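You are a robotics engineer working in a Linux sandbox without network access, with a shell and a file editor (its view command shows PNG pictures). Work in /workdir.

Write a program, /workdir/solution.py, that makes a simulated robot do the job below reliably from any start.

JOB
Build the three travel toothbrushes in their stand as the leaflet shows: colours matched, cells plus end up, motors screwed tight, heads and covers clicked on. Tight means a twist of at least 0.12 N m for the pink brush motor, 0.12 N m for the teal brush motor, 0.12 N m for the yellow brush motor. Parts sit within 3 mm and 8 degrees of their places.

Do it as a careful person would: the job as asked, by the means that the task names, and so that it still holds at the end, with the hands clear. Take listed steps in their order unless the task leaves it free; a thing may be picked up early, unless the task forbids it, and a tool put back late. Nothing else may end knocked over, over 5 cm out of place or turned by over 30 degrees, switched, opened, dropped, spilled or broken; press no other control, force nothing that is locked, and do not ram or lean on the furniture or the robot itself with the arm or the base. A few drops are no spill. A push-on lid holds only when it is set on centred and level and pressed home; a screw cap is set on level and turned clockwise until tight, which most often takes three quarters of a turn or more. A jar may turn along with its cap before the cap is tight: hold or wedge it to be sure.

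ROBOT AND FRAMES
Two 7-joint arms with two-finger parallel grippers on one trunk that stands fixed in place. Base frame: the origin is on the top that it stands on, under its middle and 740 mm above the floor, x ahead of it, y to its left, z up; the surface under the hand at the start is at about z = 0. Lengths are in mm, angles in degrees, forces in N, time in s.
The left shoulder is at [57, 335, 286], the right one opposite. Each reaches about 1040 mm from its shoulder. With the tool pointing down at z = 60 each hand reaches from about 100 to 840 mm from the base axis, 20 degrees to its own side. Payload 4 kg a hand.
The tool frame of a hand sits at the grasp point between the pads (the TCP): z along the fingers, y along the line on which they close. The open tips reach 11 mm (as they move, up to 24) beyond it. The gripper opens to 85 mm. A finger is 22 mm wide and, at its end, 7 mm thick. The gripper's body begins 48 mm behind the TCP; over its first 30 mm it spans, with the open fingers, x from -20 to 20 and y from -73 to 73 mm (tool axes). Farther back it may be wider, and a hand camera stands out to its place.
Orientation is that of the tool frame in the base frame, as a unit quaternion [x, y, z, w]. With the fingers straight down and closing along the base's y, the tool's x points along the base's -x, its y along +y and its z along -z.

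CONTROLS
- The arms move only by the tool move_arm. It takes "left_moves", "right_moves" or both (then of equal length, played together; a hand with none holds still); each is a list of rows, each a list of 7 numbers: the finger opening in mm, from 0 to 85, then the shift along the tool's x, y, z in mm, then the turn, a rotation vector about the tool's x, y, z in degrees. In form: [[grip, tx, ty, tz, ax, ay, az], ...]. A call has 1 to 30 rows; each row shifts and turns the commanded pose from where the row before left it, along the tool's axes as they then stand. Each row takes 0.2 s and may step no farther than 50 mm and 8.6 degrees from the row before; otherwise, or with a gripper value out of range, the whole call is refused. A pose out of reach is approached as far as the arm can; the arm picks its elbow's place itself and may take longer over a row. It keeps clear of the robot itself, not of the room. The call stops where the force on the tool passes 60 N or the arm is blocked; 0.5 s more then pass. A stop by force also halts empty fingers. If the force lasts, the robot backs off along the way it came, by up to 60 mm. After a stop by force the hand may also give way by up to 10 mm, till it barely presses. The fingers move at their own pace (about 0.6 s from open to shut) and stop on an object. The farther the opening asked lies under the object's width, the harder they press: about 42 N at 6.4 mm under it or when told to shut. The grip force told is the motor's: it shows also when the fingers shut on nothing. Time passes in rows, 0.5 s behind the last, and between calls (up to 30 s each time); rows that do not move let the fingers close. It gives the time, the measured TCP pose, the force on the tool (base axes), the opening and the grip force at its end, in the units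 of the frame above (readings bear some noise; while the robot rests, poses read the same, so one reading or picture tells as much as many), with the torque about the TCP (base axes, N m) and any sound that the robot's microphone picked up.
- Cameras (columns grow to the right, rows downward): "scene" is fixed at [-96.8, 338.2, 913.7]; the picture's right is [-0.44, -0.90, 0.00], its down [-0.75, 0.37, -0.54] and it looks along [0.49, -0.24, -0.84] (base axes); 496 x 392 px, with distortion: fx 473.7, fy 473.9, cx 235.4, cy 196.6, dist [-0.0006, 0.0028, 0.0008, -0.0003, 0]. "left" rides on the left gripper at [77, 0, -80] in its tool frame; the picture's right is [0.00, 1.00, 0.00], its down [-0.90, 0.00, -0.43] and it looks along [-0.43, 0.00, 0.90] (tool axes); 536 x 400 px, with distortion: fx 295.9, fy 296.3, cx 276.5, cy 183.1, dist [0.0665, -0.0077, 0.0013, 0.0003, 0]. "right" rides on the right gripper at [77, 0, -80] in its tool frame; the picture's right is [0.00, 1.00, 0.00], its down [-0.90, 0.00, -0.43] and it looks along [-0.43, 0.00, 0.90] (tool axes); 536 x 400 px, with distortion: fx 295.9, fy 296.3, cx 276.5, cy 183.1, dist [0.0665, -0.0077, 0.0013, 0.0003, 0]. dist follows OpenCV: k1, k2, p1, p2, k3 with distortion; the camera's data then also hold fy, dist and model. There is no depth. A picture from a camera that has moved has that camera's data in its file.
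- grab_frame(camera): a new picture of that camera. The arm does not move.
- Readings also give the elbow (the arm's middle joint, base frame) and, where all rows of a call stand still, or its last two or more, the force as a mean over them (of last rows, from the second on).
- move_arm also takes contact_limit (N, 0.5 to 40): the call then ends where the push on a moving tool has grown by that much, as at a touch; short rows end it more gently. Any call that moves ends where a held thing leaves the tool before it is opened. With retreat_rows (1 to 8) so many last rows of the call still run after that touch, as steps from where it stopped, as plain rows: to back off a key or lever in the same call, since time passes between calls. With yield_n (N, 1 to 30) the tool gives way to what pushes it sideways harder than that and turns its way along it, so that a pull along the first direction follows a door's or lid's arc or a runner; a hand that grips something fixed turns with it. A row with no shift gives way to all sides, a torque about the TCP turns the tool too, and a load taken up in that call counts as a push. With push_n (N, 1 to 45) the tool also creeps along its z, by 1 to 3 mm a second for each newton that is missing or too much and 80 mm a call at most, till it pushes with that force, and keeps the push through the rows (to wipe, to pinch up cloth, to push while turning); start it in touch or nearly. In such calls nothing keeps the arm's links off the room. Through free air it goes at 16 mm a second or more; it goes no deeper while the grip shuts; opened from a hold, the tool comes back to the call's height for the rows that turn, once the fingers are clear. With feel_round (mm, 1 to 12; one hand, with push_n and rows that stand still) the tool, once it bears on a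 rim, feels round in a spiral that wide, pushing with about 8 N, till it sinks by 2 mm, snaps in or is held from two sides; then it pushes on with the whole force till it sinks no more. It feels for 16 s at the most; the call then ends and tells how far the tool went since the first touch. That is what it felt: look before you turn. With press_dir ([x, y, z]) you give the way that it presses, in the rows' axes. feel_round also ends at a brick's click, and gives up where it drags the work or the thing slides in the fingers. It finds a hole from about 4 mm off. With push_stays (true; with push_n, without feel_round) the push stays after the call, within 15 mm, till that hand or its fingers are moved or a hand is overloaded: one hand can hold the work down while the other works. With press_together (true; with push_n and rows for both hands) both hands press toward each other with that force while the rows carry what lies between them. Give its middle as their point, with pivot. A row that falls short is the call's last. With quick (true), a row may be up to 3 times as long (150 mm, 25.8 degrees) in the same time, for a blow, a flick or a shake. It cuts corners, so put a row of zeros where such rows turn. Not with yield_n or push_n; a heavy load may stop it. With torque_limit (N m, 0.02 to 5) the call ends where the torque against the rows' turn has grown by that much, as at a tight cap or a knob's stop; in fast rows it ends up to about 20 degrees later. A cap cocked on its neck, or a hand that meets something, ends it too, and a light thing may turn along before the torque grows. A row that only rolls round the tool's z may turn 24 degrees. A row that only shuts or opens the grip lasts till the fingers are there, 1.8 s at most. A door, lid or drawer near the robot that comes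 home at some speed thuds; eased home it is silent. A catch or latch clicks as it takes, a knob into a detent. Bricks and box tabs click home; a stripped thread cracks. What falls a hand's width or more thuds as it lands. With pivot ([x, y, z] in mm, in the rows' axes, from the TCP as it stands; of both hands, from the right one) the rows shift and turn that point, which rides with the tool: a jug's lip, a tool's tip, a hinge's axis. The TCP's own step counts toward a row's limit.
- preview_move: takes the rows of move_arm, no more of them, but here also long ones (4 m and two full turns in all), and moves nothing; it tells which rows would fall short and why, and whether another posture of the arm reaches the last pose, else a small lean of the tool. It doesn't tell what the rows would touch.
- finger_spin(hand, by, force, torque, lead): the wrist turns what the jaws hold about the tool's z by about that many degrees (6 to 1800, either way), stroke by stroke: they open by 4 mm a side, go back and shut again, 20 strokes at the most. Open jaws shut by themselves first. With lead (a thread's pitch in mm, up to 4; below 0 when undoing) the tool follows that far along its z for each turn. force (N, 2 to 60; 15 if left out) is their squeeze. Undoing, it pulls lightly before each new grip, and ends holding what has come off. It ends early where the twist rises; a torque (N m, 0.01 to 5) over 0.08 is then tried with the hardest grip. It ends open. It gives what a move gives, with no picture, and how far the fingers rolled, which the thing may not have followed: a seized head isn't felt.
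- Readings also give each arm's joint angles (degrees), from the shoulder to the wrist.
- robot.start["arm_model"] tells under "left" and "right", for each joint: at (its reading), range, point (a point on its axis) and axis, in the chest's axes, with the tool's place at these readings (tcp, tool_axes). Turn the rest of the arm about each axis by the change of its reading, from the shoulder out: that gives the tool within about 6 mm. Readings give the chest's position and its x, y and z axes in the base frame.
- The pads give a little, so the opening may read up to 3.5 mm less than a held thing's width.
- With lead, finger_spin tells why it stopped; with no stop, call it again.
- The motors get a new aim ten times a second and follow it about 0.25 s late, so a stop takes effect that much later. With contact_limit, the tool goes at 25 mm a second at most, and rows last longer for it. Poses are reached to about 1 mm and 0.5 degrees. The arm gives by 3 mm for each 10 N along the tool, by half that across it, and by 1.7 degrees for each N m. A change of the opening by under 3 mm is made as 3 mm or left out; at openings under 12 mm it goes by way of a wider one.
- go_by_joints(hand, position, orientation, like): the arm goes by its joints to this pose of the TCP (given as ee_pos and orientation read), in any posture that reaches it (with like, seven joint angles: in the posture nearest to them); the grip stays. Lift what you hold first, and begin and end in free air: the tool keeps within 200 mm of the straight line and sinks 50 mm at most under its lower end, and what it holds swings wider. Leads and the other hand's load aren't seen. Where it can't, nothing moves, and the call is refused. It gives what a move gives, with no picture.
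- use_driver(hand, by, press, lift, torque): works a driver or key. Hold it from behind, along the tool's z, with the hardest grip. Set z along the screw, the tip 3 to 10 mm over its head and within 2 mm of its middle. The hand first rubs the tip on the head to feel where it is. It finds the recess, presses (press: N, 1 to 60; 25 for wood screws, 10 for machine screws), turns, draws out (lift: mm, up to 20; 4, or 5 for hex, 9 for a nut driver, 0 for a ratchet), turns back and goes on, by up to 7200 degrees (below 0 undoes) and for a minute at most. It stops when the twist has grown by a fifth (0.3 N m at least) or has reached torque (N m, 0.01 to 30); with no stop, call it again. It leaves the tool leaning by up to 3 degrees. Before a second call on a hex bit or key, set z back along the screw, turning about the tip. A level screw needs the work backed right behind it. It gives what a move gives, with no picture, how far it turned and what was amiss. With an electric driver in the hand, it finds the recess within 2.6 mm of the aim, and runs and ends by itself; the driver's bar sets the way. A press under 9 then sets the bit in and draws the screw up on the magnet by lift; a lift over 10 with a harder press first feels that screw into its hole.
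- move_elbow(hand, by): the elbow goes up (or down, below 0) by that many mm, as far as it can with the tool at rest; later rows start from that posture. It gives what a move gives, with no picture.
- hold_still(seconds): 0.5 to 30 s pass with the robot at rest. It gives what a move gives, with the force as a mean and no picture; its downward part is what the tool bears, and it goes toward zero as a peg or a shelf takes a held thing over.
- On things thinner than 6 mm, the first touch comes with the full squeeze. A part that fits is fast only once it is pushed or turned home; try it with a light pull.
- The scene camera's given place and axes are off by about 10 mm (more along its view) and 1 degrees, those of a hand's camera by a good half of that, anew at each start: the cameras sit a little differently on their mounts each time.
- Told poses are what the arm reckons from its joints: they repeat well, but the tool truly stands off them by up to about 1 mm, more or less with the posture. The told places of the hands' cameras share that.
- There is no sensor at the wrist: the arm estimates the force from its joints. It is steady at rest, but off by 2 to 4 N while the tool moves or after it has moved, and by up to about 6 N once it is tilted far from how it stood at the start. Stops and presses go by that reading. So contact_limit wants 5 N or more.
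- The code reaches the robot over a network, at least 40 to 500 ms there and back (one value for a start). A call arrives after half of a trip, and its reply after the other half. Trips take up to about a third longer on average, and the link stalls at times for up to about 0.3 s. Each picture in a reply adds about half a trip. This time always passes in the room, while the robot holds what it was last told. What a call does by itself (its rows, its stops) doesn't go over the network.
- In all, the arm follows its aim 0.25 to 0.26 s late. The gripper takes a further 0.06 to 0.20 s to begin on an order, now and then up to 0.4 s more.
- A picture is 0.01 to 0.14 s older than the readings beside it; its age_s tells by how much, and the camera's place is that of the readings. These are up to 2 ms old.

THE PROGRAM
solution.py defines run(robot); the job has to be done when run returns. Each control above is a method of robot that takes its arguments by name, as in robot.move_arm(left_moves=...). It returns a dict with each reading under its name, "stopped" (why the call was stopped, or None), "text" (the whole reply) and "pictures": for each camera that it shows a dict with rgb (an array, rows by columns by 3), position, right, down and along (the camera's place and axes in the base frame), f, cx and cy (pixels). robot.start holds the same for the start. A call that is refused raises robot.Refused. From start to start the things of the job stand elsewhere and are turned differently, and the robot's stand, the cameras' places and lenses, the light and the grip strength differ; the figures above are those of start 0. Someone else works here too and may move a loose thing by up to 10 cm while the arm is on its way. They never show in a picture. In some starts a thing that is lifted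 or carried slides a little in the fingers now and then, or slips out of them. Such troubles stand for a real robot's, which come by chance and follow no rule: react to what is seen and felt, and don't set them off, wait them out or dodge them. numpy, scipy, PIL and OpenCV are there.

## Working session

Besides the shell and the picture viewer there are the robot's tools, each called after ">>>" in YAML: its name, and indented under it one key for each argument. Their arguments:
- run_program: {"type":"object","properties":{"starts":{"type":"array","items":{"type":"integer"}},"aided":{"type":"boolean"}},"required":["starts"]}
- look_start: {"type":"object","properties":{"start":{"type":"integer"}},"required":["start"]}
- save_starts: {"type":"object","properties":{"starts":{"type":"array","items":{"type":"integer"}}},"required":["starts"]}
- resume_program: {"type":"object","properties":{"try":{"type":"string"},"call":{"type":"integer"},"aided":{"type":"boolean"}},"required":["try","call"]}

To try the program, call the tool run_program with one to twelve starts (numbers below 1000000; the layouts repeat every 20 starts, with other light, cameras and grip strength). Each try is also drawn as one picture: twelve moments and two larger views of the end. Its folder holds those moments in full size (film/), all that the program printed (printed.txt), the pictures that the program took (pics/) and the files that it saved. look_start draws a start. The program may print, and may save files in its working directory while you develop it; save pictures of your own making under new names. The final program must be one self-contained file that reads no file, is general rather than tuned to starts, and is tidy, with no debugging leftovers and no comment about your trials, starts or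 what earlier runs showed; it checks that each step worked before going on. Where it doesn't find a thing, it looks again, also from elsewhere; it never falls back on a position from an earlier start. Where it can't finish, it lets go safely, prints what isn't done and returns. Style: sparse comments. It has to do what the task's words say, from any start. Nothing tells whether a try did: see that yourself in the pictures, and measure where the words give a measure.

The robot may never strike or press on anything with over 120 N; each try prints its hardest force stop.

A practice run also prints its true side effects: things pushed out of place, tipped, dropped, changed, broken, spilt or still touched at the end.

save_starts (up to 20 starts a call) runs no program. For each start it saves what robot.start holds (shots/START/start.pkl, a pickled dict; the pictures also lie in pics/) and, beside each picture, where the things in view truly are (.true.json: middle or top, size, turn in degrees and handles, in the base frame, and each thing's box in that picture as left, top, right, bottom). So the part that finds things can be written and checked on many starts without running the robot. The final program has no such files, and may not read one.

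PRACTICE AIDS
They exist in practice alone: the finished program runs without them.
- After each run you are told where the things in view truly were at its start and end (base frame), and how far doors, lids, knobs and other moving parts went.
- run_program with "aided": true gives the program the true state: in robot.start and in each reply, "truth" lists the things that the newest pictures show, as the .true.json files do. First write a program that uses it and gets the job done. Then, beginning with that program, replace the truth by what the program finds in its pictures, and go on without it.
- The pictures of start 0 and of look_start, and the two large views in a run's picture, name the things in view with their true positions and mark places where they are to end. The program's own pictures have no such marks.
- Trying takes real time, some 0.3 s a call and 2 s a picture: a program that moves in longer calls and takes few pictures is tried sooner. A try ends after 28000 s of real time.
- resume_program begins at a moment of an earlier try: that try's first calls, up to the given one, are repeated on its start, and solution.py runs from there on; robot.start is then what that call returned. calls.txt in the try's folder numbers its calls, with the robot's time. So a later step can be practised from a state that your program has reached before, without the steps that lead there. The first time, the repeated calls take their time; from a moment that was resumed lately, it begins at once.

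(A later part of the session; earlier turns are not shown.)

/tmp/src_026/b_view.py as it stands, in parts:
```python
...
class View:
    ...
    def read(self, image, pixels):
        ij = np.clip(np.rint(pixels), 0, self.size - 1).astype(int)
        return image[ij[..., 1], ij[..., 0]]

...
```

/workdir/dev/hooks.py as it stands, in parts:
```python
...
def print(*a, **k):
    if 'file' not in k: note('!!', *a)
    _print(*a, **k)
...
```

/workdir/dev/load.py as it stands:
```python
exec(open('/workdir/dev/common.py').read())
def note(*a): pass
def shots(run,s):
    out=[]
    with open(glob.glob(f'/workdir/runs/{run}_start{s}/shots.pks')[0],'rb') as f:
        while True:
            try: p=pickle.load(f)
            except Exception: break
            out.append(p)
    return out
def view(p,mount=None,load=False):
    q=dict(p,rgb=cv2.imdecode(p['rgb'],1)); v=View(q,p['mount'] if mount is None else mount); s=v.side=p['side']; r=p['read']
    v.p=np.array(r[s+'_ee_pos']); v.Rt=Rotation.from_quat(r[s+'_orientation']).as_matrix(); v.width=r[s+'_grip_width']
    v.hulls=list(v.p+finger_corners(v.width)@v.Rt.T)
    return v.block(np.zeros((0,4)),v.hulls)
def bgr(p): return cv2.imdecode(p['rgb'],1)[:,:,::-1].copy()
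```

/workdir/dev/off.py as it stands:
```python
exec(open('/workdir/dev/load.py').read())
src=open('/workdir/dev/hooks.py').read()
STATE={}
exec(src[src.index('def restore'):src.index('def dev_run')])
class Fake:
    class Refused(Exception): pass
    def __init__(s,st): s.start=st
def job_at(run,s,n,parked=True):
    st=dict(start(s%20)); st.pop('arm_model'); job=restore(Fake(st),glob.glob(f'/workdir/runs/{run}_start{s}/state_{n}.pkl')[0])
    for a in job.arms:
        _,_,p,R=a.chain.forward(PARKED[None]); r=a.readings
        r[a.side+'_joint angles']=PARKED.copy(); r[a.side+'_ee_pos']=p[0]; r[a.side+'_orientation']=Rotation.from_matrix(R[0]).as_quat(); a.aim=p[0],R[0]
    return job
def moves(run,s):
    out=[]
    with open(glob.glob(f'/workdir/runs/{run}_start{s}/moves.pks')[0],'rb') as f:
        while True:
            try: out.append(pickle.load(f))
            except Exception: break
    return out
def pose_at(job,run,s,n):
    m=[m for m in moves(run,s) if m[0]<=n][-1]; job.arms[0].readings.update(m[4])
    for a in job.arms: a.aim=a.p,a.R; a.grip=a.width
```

View /tmp/o.png

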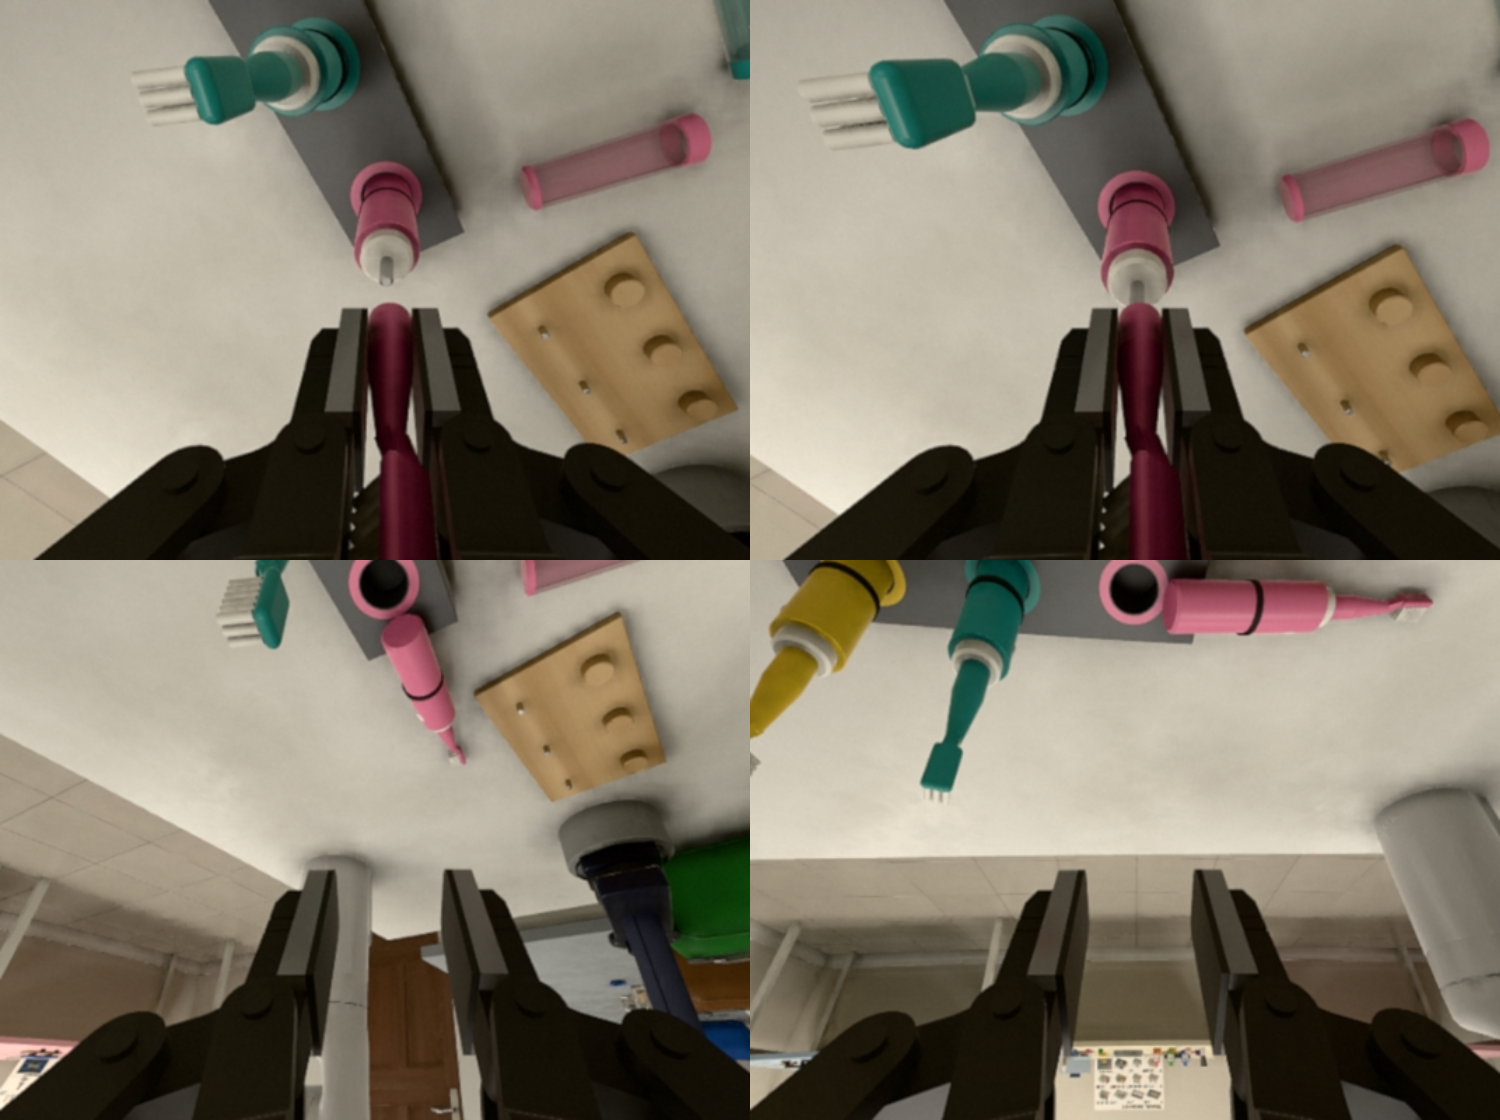

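```bash
cd /workdir; for k in handle cell ring motor head cover; do echo -n "$k: "; cat runs/02[468]_start*/log.txt | grep " insert $k" | sed 's/.*height //' | awk '{print $1}' | sort -n | awk '{a[NR]=$1} END{printf "n=%d  ", NR; for(i=1;i<=3;i++) printf "%s ",a[i]; printf " .. %s .. ", a[int(NR/2)]; for(i=NR-7;i<=NR;i++) printf "%s ",a[i]; print ""}'; done; python3 - <<'E'
import json
for t in json.load(open('/workdir/shots/0/pics/000_scene.true.json'))['things']:
    if 'head' in t['name']: print(t)
E
echo; cat runs/028_start*/log.txt | grep -E "TRUE load" | sed 's/.*(tool) //' | tr -d '[],' | awk '{if ($1>1.2||$1<-1.2||$3>1.5||$3<-1.5||($5>2&&$5<170)) print}' | head -20
echo; for s in 101 102 106; do grep -A7 "insert head" runs/028_start$s/log.txt | grep -E "insert|push|snap" | cut -c1-90 | head -9; done
```

```text
handle: n=81  3.3 3.4 3.4  .. 4.1 .. 17.8 18.4 18.5 19.4 22.1 23.3 23.5 23.8 
cell: n=82  26.5 27.6 27.7  .. 29.1 .. 62.0 62.0 62.1 62.1 62.3 62.4 62.4 62.6 
ring: n=71  47.2 47.3 47.3  .. 47.9 .. 48.5 48.5 48.5 48.5 48.5 48.6 48.6 48.7 
motor: n=67  53.9 54.6 54.7  .. 55.5 .. 56.1 56.2 56.2 56.2 56.3 57.0 57.2 57.8 
head: n=62  104.3 104.9 105.2  .. 107.8 .. 109.8 109.9 110.1 110.3 110.6 110.8 110.9 112.1 
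cover: n=56  92.7 92.8 92.8  .. 93.7 .. 99.4 167.4 167.5 167.8 167.8 168.8 169.1 169.2 
{'name': 'pink brush head', 'centre': [174.0, 29.0, 42.0], 'size': [12.0, 13.0, 68.0], 'yaw': -173.0, 'tilt': 0, 'foot_top_z': [8.0, 76.0], 'box': [312, 254, 324, 274]}
{'name': 'teal brush head', 'centre': [117.0, 22.0, 42.0], 'size': [12.0, 13.0, 68.0], 'yaw': -173.0, 'tilt': 0, 'foot_top_z': [8.0, 76.0], 'box': [331, 278, 344, 297]}

1.0 -63.1 34.8 tilt 0 vs 1.4
-0.2 -0.5 0.6 tilt 3 vs 2.9
-70.6 -3.6 20.8 tilt 1 vs 0.6
1.7 0.3 -2.1 tilt 0 vs 0.1
-25.8 -42.6 51.9 tilt 0 vs 1.9
53.4 45.0 19.7 tilt 1 vs 0.1
0.8 -0.6 -3.8 tilt 1 vs 0.4
13.5 -30.0 102.7 tilt 0 vs 0.4
3.9 -0.0 10.1 tilt 1 vs 0.2
1.4 -0.6 -1.0 tilt 1 vs 0.1
-0.3 -0.4 2.3 tilt 2 vs 0.4
-20.6 -5.4 67.9 tilt 0 vs 1.2
69.8 25.0 1.8 tilt 0 vs 0.5
36.9 -6.3 101.2 tilt 0 vs 0.5
-1.1 0.4 1.9 tilt 3 vs 0.3
-0.8 0.3 0.7 tilt 3 vs 0.0
-0.8 -0.3 1.3 tilt 3 vs 0.3
-1.0 -0.0 1.1 tilt 4 vs 0.4
0.5 0.3 -1.6 tilt 0 vs 0.5
0.5 0.8 -1.6 tilt 2 vs 1.3

[1478|88|845]    insert head (0, 0) height 108.1 [0.0, 0.1, 4.6]
[1480|88|846]    push [464.3, 66.6, 138.0] [-0.7, 0.3, 6.8]
[1481|88|847]    push [464.5, 67.6, 136.4] [-2.2, 0.5, 11.8]
[1482|88|848]    push [465.2, 67.4, 135.8] [-3.6, 0.7, 15.8]
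[1484|88|849]    push [464.6, 67.4, 135.1] [-4.1, 0.0, 21.3]
[1485|88|850]    push [465.1, 67.4, 134.5] [-4.1, -1.3, 26.2]
[1487|88|851] call move_arm ['heard: snap']
[1487|88|851]    push [464.2, 66.6, 129.8] [-2.8, 0.0, 25.4]
[1551|91|896]    insert head (0, 0) height 108.9 [-1.6, -0.1, 4.8]
[2041|106|960]    insert head (0, 0) height 106.1 [0.5, 3.0, 3.4]
[2043|106|961]    push [468.6, -144.7, 138.8] [0.3, 3.4, 7.5]
[2045|106|962]    push [468.7, -145.2, 137.9] [-0.3, 4.3, 12.5]
[2046|106|963]    push [468.3, -145.7, 137.2] [-0.4, 4.8, 15.9]
[2048|106|964] call move_arm ['heard: snap']
[2048|106|964]    push [467.4, -143.9, 133.2] [-1.6, 3.3, 17.2]
[2129|110|1008]    insert head (0, 0) height 109.9 [0.5, 1.5, 3.2]
[2131|110|1009]    push [536.6, -145.5, 141.3] [-0.1, 0.8, 7.5]
[2133|110|1010]    push [536.6, -145.7, 137.4] [0.1, 1.7, 7.7]
[1469|91|884]    insert head (0, 0) height 105.2 [-1.1, -1.3, 3.5]
[1470|91|885]    push [424.5, 129.1, 137.1] [-0.2, -0.8, 10.3]
[1472|91|886]    push [424.8, 129.2, 135.9] [-1.3, -0.9, 16.2]
[1473|91|887] call move_arm ['heard: snap']
[1473|91|887]    push [423.7, 129.7, 131.3] [-1.5, -1.0, 17.3]
[1525|95|927]    insert head (0, 0) height 105.5 [-0.7, -0.6, 2.8]
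[1526|95|928]    push [441.8, 60.1, 138.0] [-0.9, -0.1, 9.5]
[1527|95|929]    push [441.9, 60.3, 137.1] [0.1, -0.1, 15.1]
[1529|95|930] call move_arm ['heard: snap']
```

```bash
cd /workdir; cat > dev/twist.py <<'E'
import re,sys,glob,ast
for f in sorted(glob.glob(f'/workdir/runs/{sys.argv[1]}_start*/log.txt')):
    out=[];cur=None
    for l in open(f):
        if '== ' in l: cur=[] if '== motor' in l else None; cur is not None and out.append(cur)
        elif cur is not None and 'TRUE [' in l:
            d={t[0]:t for t in ast.literal_eval(l[l.index('[(' ):])} if '[(' in l else {}
            if 'motor' in d and 'handle' in d: cur.append((d['motor'][4]-d['handle'][4],d['motor'][2]))
    print(f.split('/')[-2],[(round(720+((c[-2][0]-c[-1][0])+180)%360-180),c[-2][1],c[-1][1]) for c in out if len(c)>1])
E
python3 dev/twist.py 028; python3 dev/twist.py 026; grep stroke runs/028_start101/log.txt | head -6 | cut -c1-170
```

```text
028_start100 [(724, 56.0, 52.0), (722, 56.0, 52.0)]
028_start101 [(725, 56.0, 52.0), (726, 56.0, 52.0)]
028_start102 [(729, 56.0, 52.0), (724, 56.0, 52.0)]
028_start105 [(729, 56.0, 52.0), (724, 56.0, 52.0)]
028_start106 [(729, 56.0, 52.0), (723, 56.0, 52.0)]
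028_start108 [(728, 56.0, 52.0), (725, 56.0, 52.0), (724, 56.0, 52.0)]
028_start115 [(725, 56.0, 52.0), (724, 56.0, 52.0)]
028_start119 [(726, 56.0, 52.0), (723, 56.0, 52.0)]
026_start10 [(728, 56.0, 52.0), (724, 56.0, 52.0)]
026_start11 [(723, 56.0, 52.0), (722, 56.0, 52.0)]
026_start15 [(723, 56.0, 52.0), (720, 71.0, 56.0)]
026_start16 [(726, 56.0, 52.0), (723, 56.0, 52.0)]
026_start17 [(722, 56.0, 52.0), (724, 56.0, 52.0)]
026_start18 [(723, 56.0, 52.0), (720, 70.0, 52.0), (722, 56.0, 52.0)]
026_start19 [(723, 56.0, 52.0), (723, 56.0, 52.0)]
026_start7 []
026_start9 [(723, 56.0, 52.0), (722, 56.0, 52.0)]
[875|75|523]    stroke [33.0, 38.0, -0.0, 96.0, 1.0, 46.0, 11.0] [5.0, 48.0, -48.0, 95.0, 42.0, 56.0, 157.0] links [40.1, 27.2] sunk 1.5 [-2.9, 4.0, 18.9] 0.08
[896|75|533]    stroke [33.0, 38.0, -1.0, 96.0, 1.0, 46.0, 11.0] [4.0, 48.0, -50.0, 95.0, 43.0, 57.0, 156.0] links [40.0, 26.8] sunk 1.2 [-2.5, 3.8, 18.6] 0.11
[916|75|543]    stroke [31.0, 38.0, -3.0, 96.0, 2.0, 46.0, 10.0] [4.0, 49.0, -50.0, 95.0, 43.0, 58.0, 156.0] links [39.5, 26.8] sunk 1.2 [-3.1, 3.5, 20.5] 0.14
[937|75|554]    stroke [31.0, 37.0, -3.0, 96.0, 2.0, 46.0, 10.0] [4.0, 48.0, -50.0, 96.0, 43.0, 57.0, 156.0] links [39.3, 26.8] sunk 1.3 [-1.7, 4.3, 18.8] 0.12
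[957|75|564]    stroke [30.0, 38.0, -4.0, 96.0, 3.0, 46.0, 9.0] [4.0, 49.0, -51.0, 95.0, 44.0, 58.0, 155.0] links [39.0, 26.7] sunk 0.3 [-2.6, 4.2, 19.6] 0.17
[978|76|575]    stroke [30.0, 38.0, -5.0, 96.0, 4.0, 46.0, 8.0] [4.0, 49.0, -51.0, 96.0, 45.0, 58.0, 154.0] links [38.8, 26.5] sunk 0.1 [-3.5, 4.6, 21.7] 0.07
```

```bash
cd /workdir; grep -E " insert (cover|handle)" runs/02[468]_start*/log.txt | awk '{h=$0; sub(/.*height /,"",h); split(h,a," "); if ((/cover/ && a[1]>96) || (/handle/ && a[1]>8)) print}' | cut -c1-120; echo; sed -n '/== motor yellow/,/== motor pink/p' runs/028_start101/log.txt | grep -E "TRUE|gauge" | cut -c1-260
```

```text
runs/024_start9/log.txt:[399|34|202]    insert handle (0, 0) height 19.4 [1.1, 2.3, 7.3]
runs/026_start19/log.txt:[648|65|301]    insert handle (0, 0) height 22.1 [3.8, 2.6, 8.3]
runs/028_start102/log.txt:[682|60|288]    insert handle (0, 0) height 14.9 [0.0, -1.1, 7.8]
runs/028_start102/log.txt:[2508|127|1202]    insert cover (0, 0) height 99.4 [5.7, 2.0, 3.7]
runs/028_start105/log.txt:[333|35|162]    insert handle (0, 0) height 18.5 [-3.5, 2.6, 7.3]
runs/028_start105/log.txt:[353|36|179]    insert handle (0, 0) height 18.4 [-3.5, 2.6, 7.5]
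runs/028_start105/log.txt:[581|57|298]    insert handle (0, 0) height 23.5 [-4.3, 1.5, 6.0]
runs/028_start105/log.txt:[604|58|317]    insert handle (0, 0) height 23.3 [-3.8, 2.2, 4.9]
runs/028_start105/log.txt:[610|58|322]    insert handle (1.3, 0) height 23.8 [-3.0, 4.1, 5.6]
runs/028_start106/log.txt:[1970|120|1193]    insert cover (0, 0) height 98.8 [-1.4, 0.5, 7.6]
runs/028_start115/log.txt:[251|35|119]    insert handle (0, 0) height 17.8 [-1.3, 0.6, 3.7]
runs/028_start115/log.txt:[272|36|138]    insert handle (0, 0) height 17.8 [-2.2, -1.9, 4.5]
runs/028_start115/log.txt:[2085|118|1279]    insert cover (0, 0) height 167.8 [0.0, 3.0, 6.7]
runs/028_start115/log.txt:[2106|119|1297]    insert cover (0, 0) height 167.5 [-0.9, 3.8, 8.2]
runs/028_start115/log.txt:[2113|119|1304]    insert cover (1.3, 0) height 169.2 [2.0, 3.8, 8.1]
runs/028_start115/log.txt:[2120|119|1312]    insert cover (-1.3, 0) height 167.4 [1.1, 1.8, 8.3]
runs/028_start115/log.txt:[2127|119|1319]    insert cover (0, 1.1) height 168.8 [1.4, 2.1, 8.1]
runs/028_start115/log.txt:[2135|119|1327]    insert cover (0, -1.1) height 167.8 [1.1, 2.3, 8.2]
runs/028_start115/log.txt:[2142|119|1335]    insert cover (2.6, 0) height 169.1 [0.9, 2.8, 9.2]

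[1056|78|620]    TRUE load off (tool) [-25.8, -42.6, 51.9] tilt 0 vs 1.9
[1056|78|620]    TRUE [('cell', [-1.5, 0.6], 8.0, 0, 177.0), ('ring', [-0.0, 0.4], 48.0, 0, 71.0), ('handle', [-0.5, 0.6], 4.0, 0, -168.0)]
[1070|79|631]    gauge motor 54.1 0.99 133
[1070|79|631]    TRUE [('cell', [0.2, -0.6], 8.0, 0, -180.0), ('ring', [0.0, 0.4], 48.0, 0, 73.0), ('handle', [0.2, 0.4], 4.0, 0, -167.0)]
[1214|80|702]    gauge motor 50.6 1.0 132
[1214|80|702]    TRUE [('cell', [-0.3, 0.6], 8.0, 0, -175.0), ('ring', [-1.2, 0.4], 48.0, 0, 77.0), ('handle', [-0.3, 0.6], 4.0, 0, -163.0)]
```

```bash
cd /workdir; sed -n '/== cover pink/,$p' runs/028_start115/log.txt | grep -v -E "push" | cut -c1-330 | sed -E "s/\('(cell|ring|handle)'[^)]*\),? ?//g" | head -44; cat > /tmp/t42.py <<'E'
exec(open('/workdir/dev/off.py').read())
S=[p for p in shots('028',115) if 1265<=p['n']<=1300]
print([(p['n'],p['stack'][:2],p['side']) for p in S])
cv2.imwrite('/tmp/o.png',np.vstack([np.hstack([cv2.resize(bgr(p),None,fx=1.4,fy=1.4) for p in S[k:k+2]]) for k in (0,2)]))
E
python3 /tmp/t42.py
```

```text
[2002|111|1226] == cover pink brush
[2002|111|1226]   plan pink cover left 20.6 False
[2012|112|1232]    refind pink cover [115.8, 40.7, 11.8] [-0.98, 0.19, -0.02] 0.81 0.76
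[2018|112|1237]    at grasp [-0.3, 0.1, 0.2] 0.89 0.68 lean 106.0
[2019|112|1238]    width 25.5 20.3
[2023|115|1241]    set down 3.4 [442.1, 83.7, 28.8]
[2037|116|1248]   plan pink cover left 3.1 True
[2048|117|1255]    refind pink cover [442.1, 78.6, 12.5] [-0.5, -0.87, -0.02] 0.93 0.78
[2057|117|1260]    at grasp [0.2, 0.7, -0.3] 0.74 0.8 lean 61.1
[2059|117|1261]    width 25.3 16.6
[2075|118|1271]    measure pink brush [184.8, 244.6, 167.6] [0.1, 0.4] 0.94 335
[2080|118|1275]    load [-0.0, -0.0, 0.3, 0.1, -6.1, -0.1, 0.3] amount 0.76 match 0.74 0.83 94 width 25.3
[2082|118|1277]    TRUE load off (tool) [0.6, 0.1, 0.4] tilt 5 vs 0.4
[2082|118|1277]    TRUE [('motor', [0.3, 1.0], 52.0, 0, -93.0), ('head', [-0.7, 0.6], 100.0, 1, -80.0), ('cover', [0.1, 0.1], 171.0, 5, -116.0)]
[2085|118|1279]    felt [181.2, 230.2, 236.6] [-0.5, -1.2, -0.2] [0.0, 3.0, 6.7]
[2085|118|1279]    insert cover (0, 0) height 167.8 [0.0, 3.0, 6.7]
[2096|119|1289]    measure pink brush [185.0, 244.8, 167.2] [0.1, 0.4] 0.9 336
[2102|119|1293]    load [0.0, 0.0, 0.5, 0.1, -6.3, -0.1, 0.3] amount 0.78 match 0.74 0.83 94 width 25.3
[2103|119|1295]    TRUE load off (tool) [-0.1, -0.0, 0.1] tilt 5 vs 0.4
[2103|119|1295]    TRUE [('motor', [0.1, 0.8], 52.0, 0, -93.0), ('head', [-0.9, -0.6], 100.0, 2, -79.0), ('cover', [-0.0, -0.1], 171.0, 5, -116.0)]
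[2106|119|1297]    felt [180.7, 230.3, 236.4] [0.3, -0.5, -0.2] [-0.9, 3.8, 8.2]
[2106|119|1297]    insert cover (0, 0) height 167.5 [-0.9, 3.8, 8.2]
[2110|119|1302]    TRUE load off (tool) [-0.1, 0.1, -0.3] tilt 5 vs 0.2
[2110|119|1302]    TRUE [('motor', [0.1, 0.8], 52.0, 0, -93.0), ('head', [-0.9, -0.6], 100.0, 2, -80.0), ('cover', [-0.0, 0.9], 171.0, 5, -116.0)]
[2113|119|1304]    felt [181.6, 231.8, 237.8] [-0.6, -0.2, 0.1] [2.0, 3.8, 8.1]
[2113|119|1304]    insert cover (1.3, 0) height 169.2 [2.0, 3.8, 8.1]
[2117|119|1310]    TRUE load off (tool) [0.2, 0.0, 0.2] tilt 5 vs 0.2
[2117|119|1310]    TRUE [('motor', [0.1, 0.8], 52.0, 0, -93.0), ('head', [-0.9, -0.6], 100.0, 1, -80.0), ('cover', [-0.0, -1.1], 171.0, 5, -116.0)]
[2120|119|1312]    felt [180.7, 228.9, 236.3] [0.3, -0.2, -0.1] [1.1, 1.8, 8.3]
[2120|119|1312]    insert cover (-1.3, 0) height 167.4 [1.1, 1.8, 8.3]
[2124|119|1317]    TRUE load off (tool) [0.3, -0.1, 0.3] tilt 5 vs 0.8
[2124|119|1317]    TRUE [('motor', [0.1, 0.8], 52.0, 0, -93.0), ('head', [-0.9, -0.6], 100.0, 2, -80.0), ('cover', [-1.0, 0.9], 172.0, 5, -116.0)]
[2127|119|1319]    felt [179.8, 231.4, 237.8] [-0.3, -0.5, -0.3] [1.4, 2.1, 8.1]
[2127|119|1319]    insert cover (0, 1.1) height 168.8 [1.4, 2.1, 8.1]
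[2132|119|1325]    TRUE load off (tool) [0.6, 0.1, -0.3] tilt 5 vs 0.7
[2132|119|1325]    TRUE [('motor', [0.1, 0.8], 52.0, 0, -93.0), ('head', [0.1, -0.6], 100.0, 1, -80.0), ('cover', [1.0, 0.9], 172.0, 5, -116.0)]
[2135|119|1327]    felt [182.2, 231.0, 236.7] [-0.2, 0.3, -0.2] [1.1, 2.3, 8.2]
[2135|119|1327]    insert cover (0, -1.1) height 167.8 [1.1, 2.3, 8.2]
[2139|119|1333]    TRUE load off (tool) [0.4, -0.0, 0.7] tilt 6 vs 0.2
[2139|119|1333]    TRUE [('motor', [0.1, 0.8], 52.0, 0, -93.0), ('head', [-0.9, -0.6], 100.0, 1, -80.0), ('cover', [1.0, 2.9], 171.0, 6, -116.0)]
[2142|119|1335]    felt [181.7, 232.4, 237.8] [-0.4, -0.3, -0.2] [0.9, 2.8, 9.2]
[2142|119|1335]    insert cover (2.6, 0) height 169.1 [0.9, 2.8, 9.2]
[2147|119|1341]    TRUE load off (tool) [0.5, 0.4, 0.1] tilt 5 vs 0.6
[2147|119|1341]    TRUE [('motor', [0.1, 0.8], 52.0, 0, -93.0), ('head', [0.1, -0.6], 100.0, 1, -80.0), ('cover', [-1.0, -3.1], 171.0, 5, -116.0)]
[(1267, ['inspect', 'locate'], 'left'), (1271, ['inspect', 'locate'], 'left'), (1275, ['check_load', 'insert'], 'left'), (1277, ['insert', 'fit_on'], 'left'), (1285, ['inspect', 'locate'], 'left'), (1289, ['inspect', 'locate'], 'left'), (1293, ['check_load', 'insert'], 'left'), (1295, ['insert', 'fit_on'], 'left')]
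```

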